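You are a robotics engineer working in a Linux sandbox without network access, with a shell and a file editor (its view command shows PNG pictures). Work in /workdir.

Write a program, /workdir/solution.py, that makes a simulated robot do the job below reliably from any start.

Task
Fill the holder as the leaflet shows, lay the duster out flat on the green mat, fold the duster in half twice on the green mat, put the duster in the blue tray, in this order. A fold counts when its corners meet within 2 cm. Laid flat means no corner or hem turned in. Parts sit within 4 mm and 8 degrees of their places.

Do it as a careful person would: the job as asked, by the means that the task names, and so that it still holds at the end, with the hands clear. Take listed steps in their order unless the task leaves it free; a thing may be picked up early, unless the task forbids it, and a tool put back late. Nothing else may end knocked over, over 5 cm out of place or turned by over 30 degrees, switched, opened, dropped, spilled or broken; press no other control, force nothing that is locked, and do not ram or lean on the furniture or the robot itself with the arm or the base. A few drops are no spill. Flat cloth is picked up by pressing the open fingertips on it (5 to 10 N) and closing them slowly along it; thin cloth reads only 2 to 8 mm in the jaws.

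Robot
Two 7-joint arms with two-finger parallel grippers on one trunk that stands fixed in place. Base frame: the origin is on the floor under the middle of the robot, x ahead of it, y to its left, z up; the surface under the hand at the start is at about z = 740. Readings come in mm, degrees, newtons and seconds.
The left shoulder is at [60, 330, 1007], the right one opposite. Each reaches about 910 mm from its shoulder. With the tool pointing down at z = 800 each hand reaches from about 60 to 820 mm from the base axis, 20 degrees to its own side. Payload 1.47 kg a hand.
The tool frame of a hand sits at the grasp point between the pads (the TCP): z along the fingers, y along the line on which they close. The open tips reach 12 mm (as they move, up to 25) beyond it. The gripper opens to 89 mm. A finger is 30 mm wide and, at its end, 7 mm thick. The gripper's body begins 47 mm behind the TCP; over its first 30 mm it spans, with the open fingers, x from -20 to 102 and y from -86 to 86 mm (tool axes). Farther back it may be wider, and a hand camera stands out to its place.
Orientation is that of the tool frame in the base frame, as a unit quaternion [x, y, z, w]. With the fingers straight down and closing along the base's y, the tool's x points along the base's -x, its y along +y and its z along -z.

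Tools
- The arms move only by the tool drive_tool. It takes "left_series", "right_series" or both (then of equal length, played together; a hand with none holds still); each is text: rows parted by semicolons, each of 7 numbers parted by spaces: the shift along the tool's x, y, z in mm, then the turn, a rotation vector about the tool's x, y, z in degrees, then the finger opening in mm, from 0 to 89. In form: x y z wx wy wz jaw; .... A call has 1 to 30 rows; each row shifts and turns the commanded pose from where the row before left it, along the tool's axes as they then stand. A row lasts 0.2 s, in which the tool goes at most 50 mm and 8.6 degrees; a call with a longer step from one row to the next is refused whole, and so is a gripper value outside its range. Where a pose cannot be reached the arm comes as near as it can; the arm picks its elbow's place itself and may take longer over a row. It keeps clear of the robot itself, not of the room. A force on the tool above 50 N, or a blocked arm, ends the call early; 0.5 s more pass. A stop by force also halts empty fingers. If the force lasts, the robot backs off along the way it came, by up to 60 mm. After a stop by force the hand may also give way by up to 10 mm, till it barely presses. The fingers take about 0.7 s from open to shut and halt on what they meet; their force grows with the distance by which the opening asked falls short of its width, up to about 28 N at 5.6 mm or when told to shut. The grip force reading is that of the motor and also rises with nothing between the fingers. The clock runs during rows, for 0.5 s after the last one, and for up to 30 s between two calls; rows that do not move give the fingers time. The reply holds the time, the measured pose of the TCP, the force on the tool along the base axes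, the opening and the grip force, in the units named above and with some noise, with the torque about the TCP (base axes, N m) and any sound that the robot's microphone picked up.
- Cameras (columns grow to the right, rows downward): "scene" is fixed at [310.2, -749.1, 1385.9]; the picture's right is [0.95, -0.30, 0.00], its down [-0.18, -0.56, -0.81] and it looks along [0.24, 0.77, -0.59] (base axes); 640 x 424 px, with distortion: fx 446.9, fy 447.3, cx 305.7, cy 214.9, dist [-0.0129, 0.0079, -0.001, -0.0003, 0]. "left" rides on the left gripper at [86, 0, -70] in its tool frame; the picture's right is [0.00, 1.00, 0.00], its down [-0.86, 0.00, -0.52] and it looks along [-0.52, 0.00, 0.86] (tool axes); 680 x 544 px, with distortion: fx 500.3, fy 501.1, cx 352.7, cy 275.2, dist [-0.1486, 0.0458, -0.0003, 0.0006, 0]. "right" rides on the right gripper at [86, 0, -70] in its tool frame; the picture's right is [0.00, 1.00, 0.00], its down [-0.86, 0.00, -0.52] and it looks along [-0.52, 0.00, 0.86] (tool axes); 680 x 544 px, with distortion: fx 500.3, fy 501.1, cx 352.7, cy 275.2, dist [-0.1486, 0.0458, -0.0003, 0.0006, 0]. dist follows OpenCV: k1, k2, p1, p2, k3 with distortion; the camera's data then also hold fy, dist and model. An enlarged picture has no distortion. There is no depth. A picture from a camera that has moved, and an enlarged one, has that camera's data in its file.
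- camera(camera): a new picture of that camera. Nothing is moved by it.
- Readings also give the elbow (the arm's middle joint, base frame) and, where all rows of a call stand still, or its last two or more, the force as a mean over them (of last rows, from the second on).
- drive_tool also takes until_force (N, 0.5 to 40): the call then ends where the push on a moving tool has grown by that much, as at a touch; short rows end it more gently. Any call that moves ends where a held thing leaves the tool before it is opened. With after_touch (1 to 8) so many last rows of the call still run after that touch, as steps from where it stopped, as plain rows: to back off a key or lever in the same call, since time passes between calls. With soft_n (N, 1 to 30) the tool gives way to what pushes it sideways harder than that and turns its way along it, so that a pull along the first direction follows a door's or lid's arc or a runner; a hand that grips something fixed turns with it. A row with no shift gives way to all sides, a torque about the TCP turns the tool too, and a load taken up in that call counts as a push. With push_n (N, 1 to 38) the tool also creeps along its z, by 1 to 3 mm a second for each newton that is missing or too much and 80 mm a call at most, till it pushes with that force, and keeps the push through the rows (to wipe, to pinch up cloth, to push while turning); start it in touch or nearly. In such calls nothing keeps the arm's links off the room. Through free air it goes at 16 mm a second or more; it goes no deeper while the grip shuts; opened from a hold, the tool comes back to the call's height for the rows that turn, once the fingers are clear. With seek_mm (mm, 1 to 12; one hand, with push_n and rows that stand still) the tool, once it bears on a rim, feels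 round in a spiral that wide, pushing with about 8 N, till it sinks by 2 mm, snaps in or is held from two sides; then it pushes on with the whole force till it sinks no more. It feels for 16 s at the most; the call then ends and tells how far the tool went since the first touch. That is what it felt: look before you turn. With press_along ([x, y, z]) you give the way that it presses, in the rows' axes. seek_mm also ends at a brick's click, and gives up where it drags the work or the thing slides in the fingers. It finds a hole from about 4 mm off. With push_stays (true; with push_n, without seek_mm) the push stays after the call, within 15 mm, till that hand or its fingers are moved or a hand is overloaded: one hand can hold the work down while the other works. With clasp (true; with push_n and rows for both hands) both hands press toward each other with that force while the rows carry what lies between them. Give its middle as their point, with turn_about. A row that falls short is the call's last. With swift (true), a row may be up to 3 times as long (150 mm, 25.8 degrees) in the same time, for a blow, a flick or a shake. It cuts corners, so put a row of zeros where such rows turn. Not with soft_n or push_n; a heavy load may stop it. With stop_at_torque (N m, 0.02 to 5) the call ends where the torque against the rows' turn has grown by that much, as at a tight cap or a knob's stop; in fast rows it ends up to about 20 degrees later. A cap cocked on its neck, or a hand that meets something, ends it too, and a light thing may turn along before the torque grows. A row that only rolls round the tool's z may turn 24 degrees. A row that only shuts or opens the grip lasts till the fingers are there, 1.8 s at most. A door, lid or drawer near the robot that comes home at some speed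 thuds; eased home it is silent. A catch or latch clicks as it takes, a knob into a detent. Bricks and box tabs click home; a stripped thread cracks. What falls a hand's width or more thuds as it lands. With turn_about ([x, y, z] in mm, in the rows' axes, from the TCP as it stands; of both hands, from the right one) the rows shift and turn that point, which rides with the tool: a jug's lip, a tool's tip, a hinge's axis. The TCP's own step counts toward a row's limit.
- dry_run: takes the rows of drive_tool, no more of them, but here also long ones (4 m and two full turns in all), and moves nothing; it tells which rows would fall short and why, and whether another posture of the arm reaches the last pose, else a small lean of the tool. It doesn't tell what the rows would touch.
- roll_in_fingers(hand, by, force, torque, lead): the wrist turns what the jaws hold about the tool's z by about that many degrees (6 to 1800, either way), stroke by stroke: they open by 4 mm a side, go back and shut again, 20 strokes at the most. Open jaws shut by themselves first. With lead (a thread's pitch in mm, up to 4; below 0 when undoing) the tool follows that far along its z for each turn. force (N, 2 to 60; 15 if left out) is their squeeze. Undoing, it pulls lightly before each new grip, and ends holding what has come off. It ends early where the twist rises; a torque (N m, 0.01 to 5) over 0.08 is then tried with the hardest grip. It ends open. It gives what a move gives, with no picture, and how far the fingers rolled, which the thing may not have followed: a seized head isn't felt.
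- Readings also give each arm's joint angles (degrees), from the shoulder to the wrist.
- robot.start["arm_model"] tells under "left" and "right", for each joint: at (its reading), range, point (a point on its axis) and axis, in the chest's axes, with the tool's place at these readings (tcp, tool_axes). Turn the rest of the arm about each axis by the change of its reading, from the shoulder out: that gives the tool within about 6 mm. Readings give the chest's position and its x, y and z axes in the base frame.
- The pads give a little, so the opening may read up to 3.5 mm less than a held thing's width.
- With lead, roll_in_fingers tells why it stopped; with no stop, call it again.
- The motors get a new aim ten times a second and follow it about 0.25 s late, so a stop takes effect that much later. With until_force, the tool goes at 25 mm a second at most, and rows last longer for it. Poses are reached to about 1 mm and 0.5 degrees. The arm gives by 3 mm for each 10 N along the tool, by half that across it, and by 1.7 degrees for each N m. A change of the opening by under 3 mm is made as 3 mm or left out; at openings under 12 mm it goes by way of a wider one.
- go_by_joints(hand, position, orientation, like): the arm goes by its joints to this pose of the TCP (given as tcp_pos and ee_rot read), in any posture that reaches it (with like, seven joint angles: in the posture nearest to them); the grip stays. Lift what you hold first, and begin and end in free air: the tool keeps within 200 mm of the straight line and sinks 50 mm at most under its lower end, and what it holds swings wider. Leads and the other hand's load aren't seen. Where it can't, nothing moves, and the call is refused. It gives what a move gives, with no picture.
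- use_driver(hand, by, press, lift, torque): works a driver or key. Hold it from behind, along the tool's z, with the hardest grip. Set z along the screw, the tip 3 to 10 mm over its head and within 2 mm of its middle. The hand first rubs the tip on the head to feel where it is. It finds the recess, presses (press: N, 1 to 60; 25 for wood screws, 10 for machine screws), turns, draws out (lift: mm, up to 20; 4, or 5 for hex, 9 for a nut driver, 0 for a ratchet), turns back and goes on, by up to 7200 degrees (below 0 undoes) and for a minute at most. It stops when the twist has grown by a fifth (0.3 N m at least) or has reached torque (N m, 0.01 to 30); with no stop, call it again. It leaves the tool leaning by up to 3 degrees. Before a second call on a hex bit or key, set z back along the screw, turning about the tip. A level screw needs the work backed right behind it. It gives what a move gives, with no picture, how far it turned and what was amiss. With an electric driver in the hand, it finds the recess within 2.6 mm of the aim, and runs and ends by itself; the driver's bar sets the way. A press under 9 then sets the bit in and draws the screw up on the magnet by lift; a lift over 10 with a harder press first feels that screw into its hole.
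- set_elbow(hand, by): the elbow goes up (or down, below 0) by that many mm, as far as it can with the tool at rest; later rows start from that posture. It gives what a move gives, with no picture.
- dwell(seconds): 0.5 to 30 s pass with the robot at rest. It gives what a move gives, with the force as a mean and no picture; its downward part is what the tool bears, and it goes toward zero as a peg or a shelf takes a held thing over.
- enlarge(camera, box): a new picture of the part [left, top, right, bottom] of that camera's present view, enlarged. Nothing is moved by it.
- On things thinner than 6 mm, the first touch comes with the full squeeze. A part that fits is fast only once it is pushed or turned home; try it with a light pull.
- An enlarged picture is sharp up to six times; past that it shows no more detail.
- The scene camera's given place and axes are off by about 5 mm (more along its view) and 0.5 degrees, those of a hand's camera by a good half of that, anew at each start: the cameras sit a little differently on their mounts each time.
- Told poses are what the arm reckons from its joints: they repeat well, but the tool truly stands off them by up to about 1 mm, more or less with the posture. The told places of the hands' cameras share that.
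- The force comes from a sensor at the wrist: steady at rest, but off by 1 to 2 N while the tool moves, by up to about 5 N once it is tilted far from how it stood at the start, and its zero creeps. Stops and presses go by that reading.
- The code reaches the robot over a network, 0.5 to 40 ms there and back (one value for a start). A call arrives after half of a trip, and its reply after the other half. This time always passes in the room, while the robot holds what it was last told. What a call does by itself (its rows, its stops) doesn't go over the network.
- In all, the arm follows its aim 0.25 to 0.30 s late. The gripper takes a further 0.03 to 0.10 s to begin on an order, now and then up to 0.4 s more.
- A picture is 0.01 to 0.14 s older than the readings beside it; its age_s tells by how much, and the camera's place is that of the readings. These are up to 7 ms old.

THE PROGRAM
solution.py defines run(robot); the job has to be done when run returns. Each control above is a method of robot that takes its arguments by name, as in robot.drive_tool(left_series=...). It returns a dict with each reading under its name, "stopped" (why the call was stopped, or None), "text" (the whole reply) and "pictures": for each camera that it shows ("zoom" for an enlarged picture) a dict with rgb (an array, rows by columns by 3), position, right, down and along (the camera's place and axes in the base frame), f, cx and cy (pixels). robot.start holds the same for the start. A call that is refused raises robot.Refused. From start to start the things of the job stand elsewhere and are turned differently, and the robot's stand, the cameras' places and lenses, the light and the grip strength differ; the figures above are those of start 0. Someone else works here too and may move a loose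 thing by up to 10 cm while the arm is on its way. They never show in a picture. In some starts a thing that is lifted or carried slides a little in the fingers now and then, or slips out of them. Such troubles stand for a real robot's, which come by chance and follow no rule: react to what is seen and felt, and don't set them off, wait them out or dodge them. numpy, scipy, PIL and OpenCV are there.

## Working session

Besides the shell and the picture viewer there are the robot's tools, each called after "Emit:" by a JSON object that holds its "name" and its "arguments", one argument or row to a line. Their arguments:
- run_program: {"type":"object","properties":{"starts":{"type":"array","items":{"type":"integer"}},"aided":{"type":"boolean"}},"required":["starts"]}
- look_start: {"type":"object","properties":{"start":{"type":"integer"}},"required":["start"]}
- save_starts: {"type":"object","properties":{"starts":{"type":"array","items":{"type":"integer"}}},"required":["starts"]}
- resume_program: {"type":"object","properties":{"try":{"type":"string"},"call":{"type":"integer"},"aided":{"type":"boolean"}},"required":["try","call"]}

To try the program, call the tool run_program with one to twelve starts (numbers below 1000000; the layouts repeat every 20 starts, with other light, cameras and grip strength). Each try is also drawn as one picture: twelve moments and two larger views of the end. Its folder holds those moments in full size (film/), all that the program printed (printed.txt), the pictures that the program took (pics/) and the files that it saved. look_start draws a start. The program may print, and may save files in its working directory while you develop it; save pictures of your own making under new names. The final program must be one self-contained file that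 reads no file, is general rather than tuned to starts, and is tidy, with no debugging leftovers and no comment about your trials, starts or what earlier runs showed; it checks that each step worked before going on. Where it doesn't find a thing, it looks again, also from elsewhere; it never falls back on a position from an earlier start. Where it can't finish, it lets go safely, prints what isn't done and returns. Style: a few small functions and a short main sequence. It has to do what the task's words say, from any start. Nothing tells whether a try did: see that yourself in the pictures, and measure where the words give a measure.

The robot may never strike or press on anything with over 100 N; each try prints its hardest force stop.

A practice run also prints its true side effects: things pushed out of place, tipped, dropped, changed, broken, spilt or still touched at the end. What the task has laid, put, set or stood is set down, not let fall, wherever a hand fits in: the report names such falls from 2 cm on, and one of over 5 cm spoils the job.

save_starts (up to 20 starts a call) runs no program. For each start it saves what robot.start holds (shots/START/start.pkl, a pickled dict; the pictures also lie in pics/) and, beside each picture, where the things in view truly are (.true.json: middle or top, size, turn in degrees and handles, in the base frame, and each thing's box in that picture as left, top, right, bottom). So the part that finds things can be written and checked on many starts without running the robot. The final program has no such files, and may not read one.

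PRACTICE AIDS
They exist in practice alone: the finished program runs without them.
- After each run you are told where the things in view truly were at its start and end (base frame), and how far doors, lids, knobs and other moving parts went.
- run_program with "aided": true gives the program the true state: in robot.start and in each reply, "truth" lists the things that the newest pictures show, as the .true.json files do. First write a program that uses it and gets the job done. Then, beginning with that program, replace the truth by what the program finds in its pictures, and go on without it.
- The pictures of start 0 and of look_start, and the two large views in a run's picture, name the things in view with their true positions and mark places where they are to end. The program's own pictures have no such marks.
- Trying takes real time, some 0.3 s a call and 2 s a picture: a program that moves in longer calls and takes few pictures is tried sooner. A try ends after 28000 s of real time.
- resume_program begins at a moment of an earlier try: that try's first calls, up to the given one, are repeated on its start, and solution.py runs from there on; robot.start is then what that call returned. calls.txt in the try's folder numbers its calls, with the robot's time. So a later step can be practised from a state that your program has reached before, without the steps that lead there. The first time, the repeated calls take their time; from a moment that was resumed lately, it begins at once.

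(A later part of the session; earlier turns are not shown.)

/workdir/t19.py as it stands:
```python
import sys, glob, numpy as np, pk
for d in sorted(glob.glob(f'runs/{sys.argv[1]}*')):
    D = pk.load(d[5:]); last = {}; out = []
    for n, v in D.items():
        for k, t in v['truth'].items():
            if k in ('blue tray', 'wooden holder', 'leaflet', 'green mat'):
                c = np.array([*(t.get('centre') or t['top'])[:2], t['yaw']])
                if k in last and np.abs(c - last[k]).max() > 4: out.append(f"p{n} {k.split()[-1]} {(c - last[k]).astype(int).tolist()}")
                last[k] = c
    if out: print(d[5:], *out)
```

Emit:
{"name": "run_program", "arguments": {
  "starts": [120,122,124,125,128,130,131,135,137,138,123,139],
  "aided": true
}}

```text
start 120: the program ran to its end; ended at 1033 s after 504 calls; force stops 0; side effects: none; picture: runs/044_start120/film.png
truly, at the start (base frame, mm): wooden holder middle [735.0, 40.0, 755.0], turned -109.0 degrees; spray bottle middle [512.0, -22.0, 799.0], turned -138.0 degrees; glue stick middle [481.0, 135.0, 786.0], turned 9.0 degrees; grease pot middle [482.0, 75.0, 766.0], turned 149.0 degrees; oil bottle middle [607.0, -133.0, 791.0], turned 152.0 degrees; nozzle tube middle [577.0, 82.0, 774.0], turned 14.0 degrees; duster middle [468.0, 250.0, 759.0], its own corners [[576.0, 293.0, 756.0], [538.0, 220.0, 758.0], [364.0, 203.0, 741.0], [464.0, 319.0, 741.0]], 24% lying open; green mat top [547.0, 2.0, 742.0], turned -90.0 degrees; blue tray top [491.0, -302.0, 744.0], turned -92.0 degrees; blue tray middle [491.0, -302.0, 751.0], turned -92.0 degrees
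truly, at the end (base frame, mm): wooden holder middle [736.0, 41.0, 755.0], turned -108.0 degrees; spray bottle middle [767.0, 129.0, 807.0], turned -118.0 degrees; glue stick middle [751.0, 86.0, 794.0], turned -32.0 degrees; grease pot middle [736.0, 39.0, 775.0], turned 167.0 degrees; oil bottle middle [721.0, -12.0, 800.0], turned -153.0 degrees; nozzle tube middle [707.0, -51.0, 783.0], turned 34.0 degrees; duster middle [460.0, 8.0, 745.0], its own corners [[406.0, -133.0, 762.0], [399.0, -128.0, 743.0], [400.0, 149.0, 747.0], [402.0, 132.0, 757.0]], 50% lying open; green mat top [547.0, 2.0, 742.0], turned -90.0 degrees; blue tray top [491.0, -302.0, 744.0], turned -92.0 degrees; blue tray middle [491.0, -302.0, 751.0], turned -92.0 degrees
Not done (dev time): fold it once, fold it twice, put it in the tray.

start 122: the program ran to its end; ended at 902 s after 446 calls; force stops 0; side effects: none; picture: runs/044_start122/film.png
truly, at the start (base frame, mm): wooden holder middle [712.0, -310.0, 753.0], turned 84.0 degrees; spray bottle middle [587.0, -272.0, 799.0], turned 106.0 degrees; glue stick middle [379.0, -236.0, 786.0], turned -35.0 degrees; grease pot middle [488.0, -268.0, 766.0], turned 171.0 degrees; oil bottle middle [428.0, -183.0, 791.0], turned -171.0 degrees; nozzle tube middle [599.0, 2.0, 774.0], turned -75.0 degrees; duster middle [506.0, 167.0, 759.0], its own corners [[609.0, 205.0, 751.0], [570.0, 143.0, 752.0], [419.0, 140.0, 742.0], [473.0, 249.0, 741.0]], 23% lying open; green mat top [497.0, -148.0, 742.0], turned -90.0 degrees; blue tray top [496.0, -435.0, 744.0], turned -102.0 degrees; blue tray middle [496.0, -435.0, 751.0], turned -102.0 degrees
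truly, at the end (base frame, mm): wooden holder middle [712.0, -310.0, 753.0], turned 84.0 degrees; spray bottle middle [703.0, -400.0, 806.0], turned 115.0 degrees; glue stick middle [706.0, -357.0, 793.0], turned 156.0 degrees; grease pot middle [712.0, -306.0, 773.0], turned -148.0 degrees; oil bottle middle [717.0, -253.0, 798.0], turned -81.0 degrees; nozzle tube middle [722.0, -213.0, 781.0], turned -35.0 degrees; duster middle [407.0, -148.0, 745.0], its own corners [[343.0, -12.0, 749.0], [347.0, -286.0, 747.0], [344.0, -286.0, 743.0], [344.0, -10.0, 743.0]], 51% lying open; green mat top [497.0, -148.0, 742.0], turned -90.0 degrees; blue tray top [496.0, -435.0, 744.0], turned -102.0 degrees; blue tray middle [496.0, -435.0, 751.0], turned -102.0 degrees
Not done (dev time): fold it once, fold it twice, put it in the tray.

start 124: the program ran to its end; ended at 1099 s after 546 calls; force stops 0; side effects: none; picture: runs/044_start124/film.png
truly, at the start (base frame, mm): wooden holder middle [714.0, -63.0, 753.0], turned -91.0 degrees; spray bottle middle [408.0, -44.0, 799.0], turned 8.0 degrees; glue stick middle [516.0, -1.0, 786.0], turned 122.0 degrees; grease pot middle [472.0, 84.0, 766.0], turned 133.0 degrees; oil bottle middle [512.0, -69.0, 791.0], turned 103.0 degrees; nozzle tube middle [342.0, 30.0, 774.0], turned -104.0 degrees; duster middle [462.0, 377.0, 758.0], its own corners [[560.0, 432.0, 741.0], [527.0, 371.0, 775.0], [385.0, 333.0, 741.0], [382.0, 424.0, 755.0]], 23% lying open; green mat top [447.0, 52.0, 742.0], turned -90.0 degrees; blue tray top [418.0, -242.0, 744.0], turned -96.0 degrees; blue tray middle [418.0, -242.0, 751.0], turned -96.0 degrees
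truly, at the end (base frame, mm): wooden holder middle [714.0, -62.0, 753.0], turned -91.0 degrees; spray bottle middle [717.0, 29.0, 806.0], turned 67.0 degrees; glue stick middle [716.0, -15.0, 793.0], turned 162.0 degrees; grease pot middle [713.0, -65.0, 773.0], turned 101.0 degrees; oil bottle middle [713.0, -117.0, 798.0], turned 103.0 degrees; nozzle tube middle [710.0, -158.0, 781.0], turned -132.0 degrees; duster middle [497.0, 63.0, 744.0], its own corners [[639.0, -49.0, 752.0], [376.0, -89.0, 744.0], [355.0, 180.0, 743.0], [613.0, 209.0, 752.0]], 94% lying open; green mat top [447.0, 52.0, 742.0], turned -90.0 degrees; blue tray top [418.0, -242.0, 744.0], turned -96.0 degrees; blue tray middle [418.0, -242.0, 751.0], turned -96.0 degrees; teal t-shirt middle [504.0, -709.0, 775.0], its own corners (two of the hem, then the upper outer ends) [[424.0, -704.0, 742.0], [499.0, -686.0, 741.0], [521.0, -807.0, 741.0], [444.0, -636.0, 743.0]], the middle of its top edge [596.0, -761.0, 742.0], 17% lying open
Not done (dev time): lay the duster flat, fold it once, fold it twice, put it in the tray.

start 125: the program ran to its end; ended at 1011 s after 505 calls; force stops 0; side effects: none; picture: runs/044_start125/film.png
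truly, at the start (base frame, mm): wooden holder middle [708.0, -115.0, 753.0], turned -90.0 degrees; spray bottle middle [499.0, -270.0, 799.0], turned -20.0 degrees; glue stick middle [641.0, -125.0, 786.0], turned -109.0 degrees; grease pot middle [543.0, -6.0, 766.0], turned -28.0 degrees; oil bottle middle [392.0, -138.0, 791.0], turned -173.0 degrees; nozzle tube middle [492.0, -158.0, 774.0], turned 109.0 degrees; duster middle [493.0, 168.0, 757.0], its own corners [[597.0, 199.0, 741.0], [546.0, 137.0, 764.0], [402.0, 113.0, 741.0], [440.0, 248.0, 741.0]], 26% lying open; green mat top [497.0, -148.0, 742.0], turned -90.0 degrees; blue tray top [455.0, -442.0, 744.0], turned -84.0 degrees; blue tray middle [455.0, -442.0, 751.0], turned -84.0 degrees
truly, at the end (base frame, mm): wooden holder middle [707.0, -115.0, 753.0], turned -91.0 degrees; spray bottle middle [707.0, -22.0, 806.0], turned -44.0 degrees; glue stick middle [707.0, -68.0, 793.0], turned -39.0 degrees; grease pot middle [707.0, -118.0, 773.0], turned -8.0 degrees; oil bottle middle [706.0, -170.0, 798.0], turned -85.0 degrees; nozzle tube middle [706.0, -211.0, 781.0], turned 119.0 degrees; duster middle [480.0, -151.0, 744.0], its own corners [[609.0, -16.0, 757.0], [353.0, -20.0, 756.0], [342.0, -287.0, 743.0], [619.0, -286.0, 743.0]], 97% lying open; green mat top [497.0, -148.0, 742.0], turned -90.0 degrees; blue tray top [455.0, -443.0, 744.0], turned -84.0 degrees; blue tray middle [455.0, -443.0, 751.0], turned -84.0 degrees
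Not done (dev time): lay the duster flat, fold it once, fold it twice, put it in the tray.

start 128: the program ran to its end; ended at 874 s after 430 calls; force stops 0; side effects: none; picture: runs/044_start128/film.png
truly, at the start (base frame, mm): wooden holder middle [639.0, 127.0, 755.0], turned 120.0 degrees; spray bottle middle [491.0, -40.0, 799.0], turned 121.0 degrees; glue stick middle [359.0, 94.0, 786.0], turned 10.0 degrees; grease pot middle [468.0, 77.0, 766.0], turned 24.0 degrees; oil bottle middle [432.0, -119.0, 791.0], turned 177.0 degrees; nozzle tube middle [590.0, -138.0, 774.0], turned -81.0 degrees; duster middle [400.0, 218.0, 760.0], its own corners [[506.0, 270.0, 744.0], [470.0, 199.0, 761.0], [308.0, 176.0, 743.0], [311.0, 267.0, 749.0]], 25% lying open; green mat top [447.0, 2.0, 742.0], turned -90.0 degrees; blue tray top [525.0, -293.0, 744.0], turned -85.0 degrees; blue tray middle [525.0, -293.0, 751.0], turned -85.0 degrees
truly, at the end (base frame, mm): wooden holder middle [639.0, 127.0, 755.0], turned 119.0 degrees; spray bottle middle [685.0, 48.0, 807.0], turned 148.0 degrees; glue stick middle [663.0, 88.0, 794.0], turned -50.0 degrees; grease pot middle [638.0, 130.0, 775.0], turned 34.0 degrees; oil bottle middle [613.0, 175.0, 800.0], turned -161.0 degrees; nozzle tube middle [591.0, 212.0, 783.0], turned -99.0 degrees; duster middle [530.0, -301.0, 748.0], its own corners [[588.0, -226.0, 759.0], [583.0, -228.0, 755.0], [585.0, -230.0, 745.0], [587.0, -241.0, 758.0]], 27% lying open; green mat top [447.0, 2.0, 742.0], turned -90.0 degrees; blue tray top [526.0, -304.0, 744.0], turned -85.0 degrees; blue tray middle [526.0, -304.0, 751.0], turned -85.0 degrees
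All done.

start 130: the program ran to its end; ended at 852 s after 379 calls; force stops 0; side effects: none; picture: runs/044_start130/film.png
truly, at the start (base frame, mm): wooden holder middle [657.0, 242.0, 755.0], turned 91.0 degrees; spray bottle middle [544.0, 30.0, 799.0], turned -5.0 degrees; glue stick middle [601.0, -8.0, 786.0], turned -28.0 degrees; grease pot middle [539.0, -52.0, 766.0], turned 179.0 degrees; oil bottle middle [701.0, -60.0, 791.0], turned 166.0 degrees; nozzle tube middle [586.0, 90.0, 774.0], turned -108.0 degrees; duster middle [490.0, 299.0, 756.0], its own corners [[583.0, 331.0, 741.0], [539.0, 268.0, 769.0], [398.0, 242.0, 741.0], [433.0, 376.0, 742.0]], 26% lying open; green mat top [547.0, 52.0, 742.0], turned -90.0 degrees; blue tray top [521.0, -259.0, 744.0], turned -94.0 degrees; blue tray middle [521.0, -259.0, 751.0], turned -94.0 degrees
truly, at the end (base frame, mm): wooden holder middle [682.0, 243.0, 755.0], turned 91.0 degrees; spray bottle middle [685.0, 152.0, 809.0], turned -5.0 degrees; glue stick middle [683.0, 197.0, 795.0], turned -87.0 degrees; grease pot middle [681.0, 247.0, 775.0], turned 170.0 degrees; oil bottle middle [681.0, 301.0, 799.0], turned -94.0 degrees; nozzle tube middle [681.0, 340.0, 781.0], turned 169.0 degrees; duster middle [463.0, -1.0, 747.0], its own corners [[398.0, -72.0, 748.0], [416.0, -72.0, 747.0], [396.0, -63.0, 743.0], [393.0, -62.0, 744.0]], 26% lying open; green mat top [547.0, 52.0, 742.0], turned -90.0 degrees; blue tray top [521.0, -259.0, 744.0], turned -94.0 degrees; blue tray middle [521.0, -259.0, 751.0], turned -94.0 degrees
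Not done (dev time): fold it twice, put it in the tray.

start 131: the program ran to its end; ended at 1082 s after 494 calls; force stops 0; side effects: none; picture: runs/044_start131/film.png
truly, at the start (base frame, mm): wooden holder middle [635.0, -68.0, 755.0], turned 79.0 degrees; spray bottle middle [449.0, -106.0, 799.0], turned 159.0 degrees; glue stick middle [520.0, -19.0, 786.0], turned -121.0 degrees; grease pot middle [459.0, -209.0, 766.0], turned -167.0 degrees; oil bottle middle [356.0, -137.0, 791.0], turned 180.0 degrees; nozzle tube middle [361.0, -195.0, 774.0], turned 28.0 degrees; duster middle [374.0, 212.0, 758.0], its own corners [[481.0, 246.0, 742.0], [426.0, 178.0, 769.0], [281.0, 175.0, 742.0], [311.0, 282.0, 747.0]], 25% lying open; green mat top [447.0, -98.0, 742.0], turned -90.0 degrees; blue tray top [433.0, -379.0, 744.0], turned -88.0 degrees; blue tray middle [433.0, -379.0, 751.0], turned -88.0 degrees
truly, at the end (base frame, mm): wooden holder middle [635.0, -68.0, 755.0], turned 79.0 degrees; spray bottle middle [619.0, -158.0, 808.0], turned -171.0 degrees; glue stick middle [626.0, -114.0, 795.0], turned -71.0 degrees; grease pot middle [635.0, -65.0, 774.0], turned -149.0 degrees; oil bottle middle [648.0, -14.0, 799.0], turned 148.0 degrees; nozzle tube middle [656.0, 27.0, 782.0], turned -2.0 degrees; duster middle [358.0, -94.0, 745.0], its own corners [[298.0, 46.0, 751.0], [298.0, -221.0, 762.0], [296.0, -236.0, 745.0], [296.0, 37.0, 747.0]], 50% lying open; green mat top [447.0, -98.0, 742.0], turned -90.0 degrees; blue tray top [433.0, -379.0, 744.0], turned -88.0 degrees; blue tray middle [433.0, -379.0, 751.0], turned -88.0 degrees
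Not done (dev time): fold it once, fold it twice, put it in the tray.

start 135: the program ran to its end; ended at 889 s after 427 calls; force stops 0; side effects: none; picture: runs/044_start135/film.png
truly, at the start (base frame, mm): wooden holder middle [692.0, -232.0, 755.0], turned 95.0 degrees; spray bottle middle [551.0, 20.0, 799.0], turned 129.0 degrees; glue stick middle [414.0, 25.0, 786.0], turned 171.0 degrees; grease pot middle [466.0, -104.0, 766.0], turned 67.0 degrees; oil bottle middle [515.0, -176.0, 791.0], turned 159.0 degrees; nozzle tube middle [442.0, -216.0, 774.0], turned -52.0 degrees; duster middle [451.0, 213.0, 759.0], its own corners [[547.0, 263.0, 741.0], [519.0, 191.0, 760.0], [378.0, 194.0, 742.0], [388.0, 284.0, 744.0]], 22% lying open; green mat top [497.0, -98.0, 742.0], turned -90.0 degrees; blue tray top [496.0, -398.0, 744.0], turned -92.0 degrees; blue tray middle [496.0, -398.0, 751.0], turned -92.0 degrees
truly, at the end (base frame, mm): wooden holder middle [692.0, -232.0, 755.0], turned 95.0 degrees; spray bottle middle [702.0, -324.0, 807.0], turned 88.0 degrees; glue stick middle [698.0, -278.0, 794.0], turned 94.0 degrees; grease pot middle [691.0, -228.0, 774.0], turned 116.0 degrees; oil bottle middle [688.0, -175.0, 799.0], turned 180.0 degrees; nozzle tube middle [684.0, -134.0, 782.0], turned 5.0 degrees; duster middle [436.0, -130.0, 755.0], its own corners [[422.0, -30.0, 754.0], [422.0, -30.0, 743.0], [466.0, -47.0, 743.0], [439.0, -69.0, 762.0]], 23% lying open; green mat top [497.0, -98.0, 742.0], turned -90.0 degrees; blue tray top [496.0, -406.0, 744.0], turned -92.0 degrees; blue tray middle [496.0, -406.0, 751.0], turned -92.0 degrees
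Not done (dev time): lay the duster flat, fold it once, fold it twice, put it in the tray.

start 137: the program ran to its end; ended at 549 s after 271 calls; force stops 0; side effects: none; picture: runs/044_start137/film.png
truly, at the start (base frame, mm): wooden holder middle [768.0, -71.0, 753.0], turned -86.0 degrees; spray bottle middle [523.0, 82.0, 799.0], turned 127.0 degrees; glue stick middle [582.0, -78.0, 786.0], turned -178.0 degrees; grease pot middle [685.0, -93.0, 766.0], turned 68.0 degrees; oil bottle middle [573.0, 7.0, 791.0], turned 37.0 degrees; nozzle tube middle [399.0, 30.0, 774.0], turned -145.0 degrees; duster middle [493.0, 279.0, 757.0], its own corners [[590.0, 335.0, 742.0], [560.0, 261.0, 761.0], [410.0, 240.0, 742.0], [411.0, 331.0, 741.0]], 24% lying open; green mat top [547.0, -48.0, 742.0], turned -90.0 degrees; blue tray top [595.0, -349.0, 744.0], turned -89.0 degrees; blue tray middle [595.0, -349.0, 751.0], turned -89.0 degrees
truly, at the end (base frame, mm): wooden holder middle [768.0, -71.0, 753.0], turned -86.0 degrees; spray bottle middle [762.0, 21.0, 806.0], turned 107.0 degrees; glue stick middle [766.0, -25.0, 793.0], turned -178.0 degrees; grease pot middle [768.0, -75.0, 773.0], turned 98.0 degrees; oil bottle middle [772.0, -128.0, 798.0], turned 77.0 degrees; nozzle tube middle [776.0, -168.0, 781.0], turned -55.0 degrees; duster middle [592.0, -350.0, 749.0], its own corners [[648.0, -278.0, 747.0], [643.0, -273.0, 750.0], [643.0, -273.0, 752.0], [644.0, -285.0, 765.0]], 26% lying open; green mat top [547.0, -48.0, 742.0], turned -90.0 degrees; blue tray top [595.0, -355.0, 744.0], turned -89.0 degrees; blue tray middle [595.0, -355.0, 751.0], turned -89.0 degrees
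All done.

start 138: the program ran to its end; ended at 857 s after 409 calls; force stops 0; side effects: none; picture: runs/044_start138/film.png
truly, at the start (base frame, mm): wooden holder middle [718.0, -214.0, 753.0], turned -79.0 degrees; spray bottle middle [570.0, -135.0, 799.0], turned -26.0 degrees; glue stick middle [432.0, 47.0, 786.0], turned -43.0 degrees; grease pot middle [448.0, -167.0, 766.0], turned 41.0 degrees; oil bottle middle [640.0, 37.0, 791.0], turned 105.0 degrees; nozzle tube middle [596.0, -204.0, 774.0], turned 29.0 degrees; duster middle [507.0, 184.0, 754.0], its own corners [[608.0, 199.0, 743.0], [581.0, 147.0, 764.0], [398.0, 104.0, 741.0], [480.0, 267.0, 741.0]], 25% lying open; green mat top [497.0, -98.0, 742.0], turned -90.0 degrees; blue tray top [525.0, -395.0, 744.0], turned -98.0 degrees; blue tray middle [525.0, -395.0, 751.0], turned -98.0 degrees
truly, at the end (base frame, mm): wooden holder middle [718.0, -214.0, 753.0], turned -79.0 degrees; spray bottle middle [701.0, -123.0, 806.0], turned -5.0 degrees; glue stick middle [709.0, -167.0, 793.0], turned -23.0 degrees; grease pot middle [718.0, -217.0, 773.0], turned 81.0 degrees; oil bottle middle [728.0, -269.0, 798.0], turned 15.0 degrees; nozzle tube middle [737.0, -309.0, 781.0], turned 79.0 degrees; duster middle [490.0, -74.0, 745.0], its own corners [[620.0, -200.0, 752.0], [626.0, 58.0, 754.0], [371.0, 64.0, 754.0], [351.0, -203.0, 753.0]], 90% lying open; green mat top [497.0, -98.0, 742.0], turned -90.0 degrees; blue tray top [525.0, -389.0, 744.0], turned -100.0 degrees; blue tray middle [525.0, -389.0, 751.0], turned -100.0 degrees
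Not done (dev time): lay the duster flat, fold it once, fold it twice, put it in the tray.

start 123: the program ran to its end; ended at 487 s after 231 calls; force stops 0; side effects: none; picture: runs/044_start123/film.png
truly, at the start (base frame, mm): wooden holder middle [716.0, -7.0, 753.0], turned -84.0 degrees; spray bottle middle [468.0, 69.0, 799.0], turned -14.0 degrees; glue stick middle [553.0, -24.0, 786.0], turned -6.0 degrees; grease pot middle [505.0, -101.0, 766.0], turned -39.0 degrees; oil bottle middle [363.0, 134.0, 790.0], turned -144.0 degrees; nozzle tube middle [641.0, 97.0, 774.0], turned -147.0 degrees; duster middle [498.0, 218.0, 758.0], its own corners [[581.0, 281.0, 741.0], [567.0, 190.0, 757.0], [416.0, 181.0, 742.0], [417.0, 275.0, 745.0]], 25% lying open; green mat top [497.0, -48.0, 742.0], turned -90.0 degrees; blue tray top [574.0, -269.0, 745.0], turned -175.0 degrees; blue tray middle [574.0, -269.0, 752.0], turned -175.0 degrees
truly, at the end (base frame, mm): wooden holder middle [717.0, -7.0, 753.0], turned -84.0 degrees; spray bottle middle [707.0, 85.0, 806.0], turned 35.0 degrees; glue stick middle [712.0, 40.0, 793.0], turned -36.0 degrees; grease pot middle [716.0, -10.0, 773.0], turned -59.0 degrees; oil bottle middle [722.0, -64.0, 798.0], turned -154.0 degrees; nozzle tube middle [728.0, -103.0, 781.0], turned -86.0 degrees; duster middle [574.0, -262.0, 750.0], its own corners [[634.0, -192.0, 752.0], [638.0, -198.0, 749.0], [632.0, -193.0, 761.0], [629.0, -190.0, 752.0]], 26% lying open; green mat top [497.0, -48.0, 742.0], turned -90.0 degrees; blue tray top [574.0, -270.0, 745.0], turned -175.0 degrees; blue tray middle [574.0, -271.0, 752.0], turned -175.0 degrees
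All done.

start 139: the program ran to its end; ended at 981 s after 454 calls; force stops 1, the hardest at 50 N; side effects: none; picture: runs/044_start139/film.png
truly, at the start (base frame, mm): wooden holder middle [577.0, -64.0, 755.0], turned 78.0 degrees; spray bottle middle [378.0, -174.0, 799.0], turned 145.0 degrees; glue stick middle [481.0, 76.0, 786.0], turned 24.0 degrees; grease pot middle [350.0, -67.0, 766.0], turned -48.0 degrees; oil bottle middle [273.0, -108.0, 791.0], turned 117.0 degrees; nozzle tube middle [358.0, -2.0, 774.0], turned 56.0 degrees; duster middle [361.0, 247.0, 758.0], its own corners [[461.0, 301.0, 741.0], [434.0, 222.0, 751.0], [275.0, 210.0, 742.0], [282.0, 308.0, 753.0]], 25% lying open; green mat top [397.0, -48.0, 742.0], turned -90.0 degrees; blue tray top [409.0, -337.0, 744.0], turned -93.0 degrees; blue tray middle [409.0, -337.0, 751.0], turned -93.0 degrees; leaflet middle [765.0, 54.0, 873.0], turned -95.0 degrees
truly, at the end (base frame, mm): wooden holder middle [577.0, -64.0, 755.0], turned 78.0 degrees; spray bottle middle [561.0, -154.0, 808.0], turned 165.0 degrees; glue stick middle [570.0, -111.0, 795.0], turned -112.0 degrees; grease pot middle [577.0, -61.0, 775.0], turned -49.0 degrees; oil bottle middle [589.0, -10.0, 799.0], turned 165.0 degrees; nozzle tube middle [599.0, 32.0, 782.0], turned -45.0 degrees; duster middle [390.0, -71.0, 745.0], its own corners [[494.0, 85.0, 743.0], [233.0, 34.0, 743.0], [309.0, -214.0, 743.0], [480.0, -165.0, 761.0]], 89% lying open; green mat top [397.0, -48.0, 742.0], turned -90.0 degrees; blue tray top [409.0, -337.0, 744.0], turned -93.0 degrees; blue tray middle [409.0, -337.0, 751.0], turned -93.0 degrees
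Not done (dev time): lay the duster flat, fold it once, fold it twice, put it in the tray.
```

```bash
cd /workdir; cat > s2.sh <<'EOF'
#!/bin/bash
cd /workdir; python3 sm.py $1 -q | sed -E 's/ own\[.*//; s/ #[0-9]+ p/ p/; s/!SAY Not done \(dev time.*/T/' | tr '\n' ' ' | sed -E 's/== /\n/g; s/pokes ([0-9]+) seats ([0-9]+) ups ([0-9]+) stops ([0-9]+) notes [0-9]+; end/H\1,\2,\3,\4/g; s/ f\[[^]]*\]//g; s/>fold_first/\n  F1/g; s/>fold_second/\n  F2/g; s/>put_away/\n  PUT/g; s/(\]\]) [0-9]+ p[0-9]+ d\[[^]]*\] e\[[^]]*\] GAP ?[0-9]* ?\[\[[^>s]*\]\]/\1/g; s/>//g'
EOF
chmod +x s2.sh; ./s2.sh 044; echo; python3 t18.py 044; python3 t19.py 044
```

```text
044_start120 H0,5,0,0 2048s 23 D 28 S 83 S 98 w3 92 w0 94 w1 94 p34 
  F1 50 p35 d[3,4,7,1] e[140,283,140,272] GAP[[-2,1,4],[-3,3,1]] P3.50 P2.40 P3.50 
  F2 28 p36 d[9,29,6,3] e[163,152,147,144] GAP 49 [[-9,-2,3],[-12,-2,4],[-38,-29,9]] S 43 S 50 S* 98 w0 89 w3 94 w2 96 S 93 w3 90 w0 91 w2 91 w1 88 w5 90 S 93 w0 87 w3 92 w2 91 S 93 w3 93 w1 87 w0 91 w2 93 w5 93 w7 96 p71 
  F1 50 p72 d[2,8,9,2] e[141,290,140,269] GAP[[2,-17,10],[7,-5,19]] T 
044_start122 H8,5,0,0 2012s 20 D 34 S 40 S 93 w0 91 w3 92 w1 93 p34 
  F1 48 p35 d[3,6,4,2] e[138,280,137,270] GAP[[0,4,3],[-2,11,1]] P2.80 P9.40 P9.40 P9.40 P8.00 
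  F2 44 p36 d[3,4,8,3] e[139,256,141,237] GAP 259 [[-13,-259,0],[-15,-238,0],[-2,-2,3]] S 63 S 82 S 94 w0 89 w3 93 S 90 w0 94 w3 90 w2 92 w1 87 w5 89 S 93 w0 95 p58 
  F1 49 p59 d[3,3,6,2] e[137,276,138,273] GAP[[-1,-2,6],[3,0,4]] T 
044_start123 H0,5,0,0 1134s 23 D 42 S 33 S 60 S 77 S 94 w2 95 p34 
  F1 50 p35 d[2,7,4,3] e[139,282,139,277] GAP[[-6,-10,3],[2,-4,11]] P4.00 P4.50 
  F2 26 p36 d[3,11,2,4] e[143,149,140,139] GAP 26 [[-4,-5,0],[18,9,1],[0,-1,8]] 
  PUT 26 p39 d[6,4,3,3] e[143,141,138,143] GAP 14 [[-4,6,3],[-9,8,3],[-6,5,12]] !SAY All done. 
044_start124 H7,5,0,0 2012s 21 D 49 S 76 S 79 S 97 w1 97 w3 98 p34 
  F1 52 p35 d[3,6,18,1] e[140,291,150,278] GAP[[4,13,12],[-30,16,7]] S 53 S* 47 S* 71 S 98 w0 91 w3 91 w2 90 w5 90 w1 90 w7 90 S 95 w3 54 S 95 w0 90 w3 94 S 93 w3 91 w2 87 w0 88 w5 91 w1 88 w7 91 S 97 w0 92 w3 91 w2 93 p73 T 
044_start125 H5,5,0,0 2008s 24 D 34 S 95 w3 90 w0 90 w2 90 w4 91 !miss S 91 w3 90 w1 89 w0 92 w5 92 w7 92 S 98 w0 94 p42 
  F1 49 p43 d[2,3,4,7] e[140,280,137,273] GAP[[-3,-1,2],[-2,-2,9]] P3.20 P4.00 
  F2 26 p44 d[4,9,9,4] e[147,143,143,140] GAP 18 [[-8,-4,0],[-9,-6,7],[-1,2,16]] 
  PUT 26 p47 d[14,3,4,2] e[148,139,138,146] GAP 25 [[-1,1,1],[-3,0,9],[10,-19,12]] D 33 S 46 S 88 w0 89 w3 88 w1 91 w2 91 S 95 w0 92 w3 94 w1 97 S 94 w3 96 p69 T 
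044_start128 H1,5,0,0 1787s 23 D 39 S 86 w3 90 !LOST w2 91 w0 91 S 96 w0 93 w3 95 w2 91 w1 94 S 98 w3 94 w1 90 w0 90 w5 95 !LOST !miss S 94 S 93 S 90 w1 88 w2 81 S 95 w1 95 w2 96 w0 98 p55 
  F1 51 p56 d[2,8,1,2] e[141,284,137,279] GAP[[8,5,17],[4,11,3]] P3.10 P4.40 
  F2 26 p57 d[6,2,8,2] e[147,144,142,139] GAP 22 [[-6,-3,7],[-10,1,11],[12,2,13]] 
  PUT 26 p60 d[3,7,3,5] e[144,141,139,145] GAP 17 [[-2,2,10],[2,-11,13],[3,4,14]] !SAY All done. 
044_start130 H2,5,0,0 2080s 25 D 30 S 73 S 86 w3 97 no w0 96 !LOST S 97 w0 98 p38 
  F1 50 p39 d[2,3,4,1] e[140,278,138,277] GAP[[-1,1,3],[3,-4,1]] P4.50 P2.40 P2.40 P2.40 P2.40 !LOST 
  F2 45 p40 d[3,26,7,2] e[147,269,137,242] GAP 269 [[6,-223,0],[26,29,0],[14,-240,4]] S 61 S 68 S 96 S 97 w3 98 p55 
  F1 51 p56 d[2,4,6,1] e[140,282,138,277] GAP[[-4,3,1],[3,-8,3]] P2.90 P2.40 P4.00 
  F2 26 p57 d[15,6,6,3] e[143,142,146,142] GAP 25 [[-3,1,1],[20,-9,4],[2,-9,5]] T 
044_start131 H0,5,0,0 2068s 23 D 37 S 84 w3 88 w0 95 S 97 w3 94 w1 95 w0 96 !LOST S 85 w1 95 p38 D 43 S 38 S 51 S 89 w2 89 w0 87 w3 89 w5 89 w7 90 S 94 w0 89 w3 90 w1 92 w2 92 S 39 S 74 S 76 S 95 w2 95 p66 
  F1 50 p67 d[2,6,6,2] e[138,284,139,272] GAP[[2,9,4],[2,15,17]] T 
044_start135 H5,5,0,0 2077s 21 D 38 S 63 S 94 w0 95 S 96 w3 96 w0 97 w1 93 p36 
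  F1 49 p37 d[2,6,5,2] e[140,281,138,271] GAP[[1,1,8],[0,4,10]] P3.10 P3.10 P3.90 
  F2 26 p38 d[3,13,3,4] e[146,148,140,136] GAP 31 [[-17,-17,0],[7,2,0],[-13,-8,10]] S 54 S 95 w3 89 w0 94 w2 93 S 95 w3 97 w0 97 p55 
  F1 49 p56 d[3,3,4,1] e[137,279,138,274] GAP[[1,3,1],[1,8,2]] P3.10 P3.90 
  F2 25 p57 d[4,6,4,3] e[145,139,142,135] GAP 27 [[2,-5,0],[14,-23,2],[18,-14,5]] 
  PUT 26 p60 d[8,7,4,6] e[145,142,135,152] GAP 27 [[2,13,2],[7,14,4],[-2,-11,5]] D 22 T 
044_start137 H2,5,0,0 1216s 22 D 44 S 34 S 83 !LOST S 43 S 95 w0 97 w3 99 p35 
  F1 50 p36 d[2,5,8,2] e[139,283,142,278] GAP[[0,0,2],[-3,6,14]] P3.60 P4.00 
  F2 26 p37 d[4,8,5,3] e[146,145,142,139] GAP 26 [[-7,-6,2],[-7,-4,3],[12,-2,19]] !LOST 
  PUT 26 p40 d[4,8,6,3] e[146,145,142,140] GAP 26 [[-7,-6,2],[-7,-4,3],[12,-2,19]] 
  PUT 25 p43 d[6,3,4,3] e[140,138,136,146] GAP 20 [[-5,5,3],[-5,5,5],[-4,-7,18]] !SAY All done. 
044_start138 H0,5,0,0 2009s 23 S 87 w3 87 w5 86 w7 83 S 95 w3 93 w0 96 p32 
  F1 50 p33 d[3,5,6,1] e[140,283,141,275] GAP[[5,3,1],[0,6,10]] P0.00 P6.00 P3.60 
  F2 29 p34 d[4,11,32,17] e[148,174,141,155] GAP 37 [[-12,30,0],[-8,2,1],[-2,36,8]] P2.00 S 60 S 98 p42 
  F1 51 p43 d[2,5,3,2] e[141,284,137,278] GAP[[0,-5,6],[3,-7,11]] P2.90 P4.00 
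  F2 26 p44 d[10,8,5,4] e[148,140,143,142] GAP 28 [[-24,-7,0],[-26,-11,2],[-20,-5,15]] 
  PUT 28 p47 d[24,7,5,10] e[153,145,142,158] GAP 38 [[15,-3,7],[-11,18,16],[-13,19,20]] D 35 S 42 S 66 S 96 w0 92 w3 91 w1 92 p63 T 
044_start139 H2,7,0,1 2007s 24 D 34 S 34 S 50 S 61 !LOST S 31 !STOP  (right hand): the force on the tool passed its limit at 50 N (the readings are from after the stop) S 75 S 94 no w3 95 w2 95 S 94 w0 94 w3 95 w2 97 S 94 w0 88 w2 89 S 85 no w3 85 w2 83 S 95 no w3 95 w1 95 S 96 w0 91 no w3 91 w2 92 S 89 no w3 89 p75 T 
('044', 0, 0, 16) n 59 force 23 bad 12 bad&force 10 needed 42 fixed 14 spoilt 7
('044', 0, 1, 16) n 7 force 2 bad 1 bad&force 1 needed 6 fixed 1 spoilt 0
('044', 45, 0, 16) n 45 force 5 bad 3 bad&force 3 needed 30 fixed 14 spoilt 3
('044', 45, 1, 16) n 22 force 0 bad 0 bad&force 0 needed 14 fixed 5 spoilt 0
('044', 90, 1, 16) n 1 force 0 bad 0 bad&force 0 needed 1 fixed 1 spoilt 0
044_start128 p59 tray [1, -11, 0]
044_start130 p25 holder [25, 1, 0]
044_start135 p59 tray [0, -8, 0]
044_start137 p42 tray [0, -6, 0]
044_start138 p54 tray [0, 7, -2]
```

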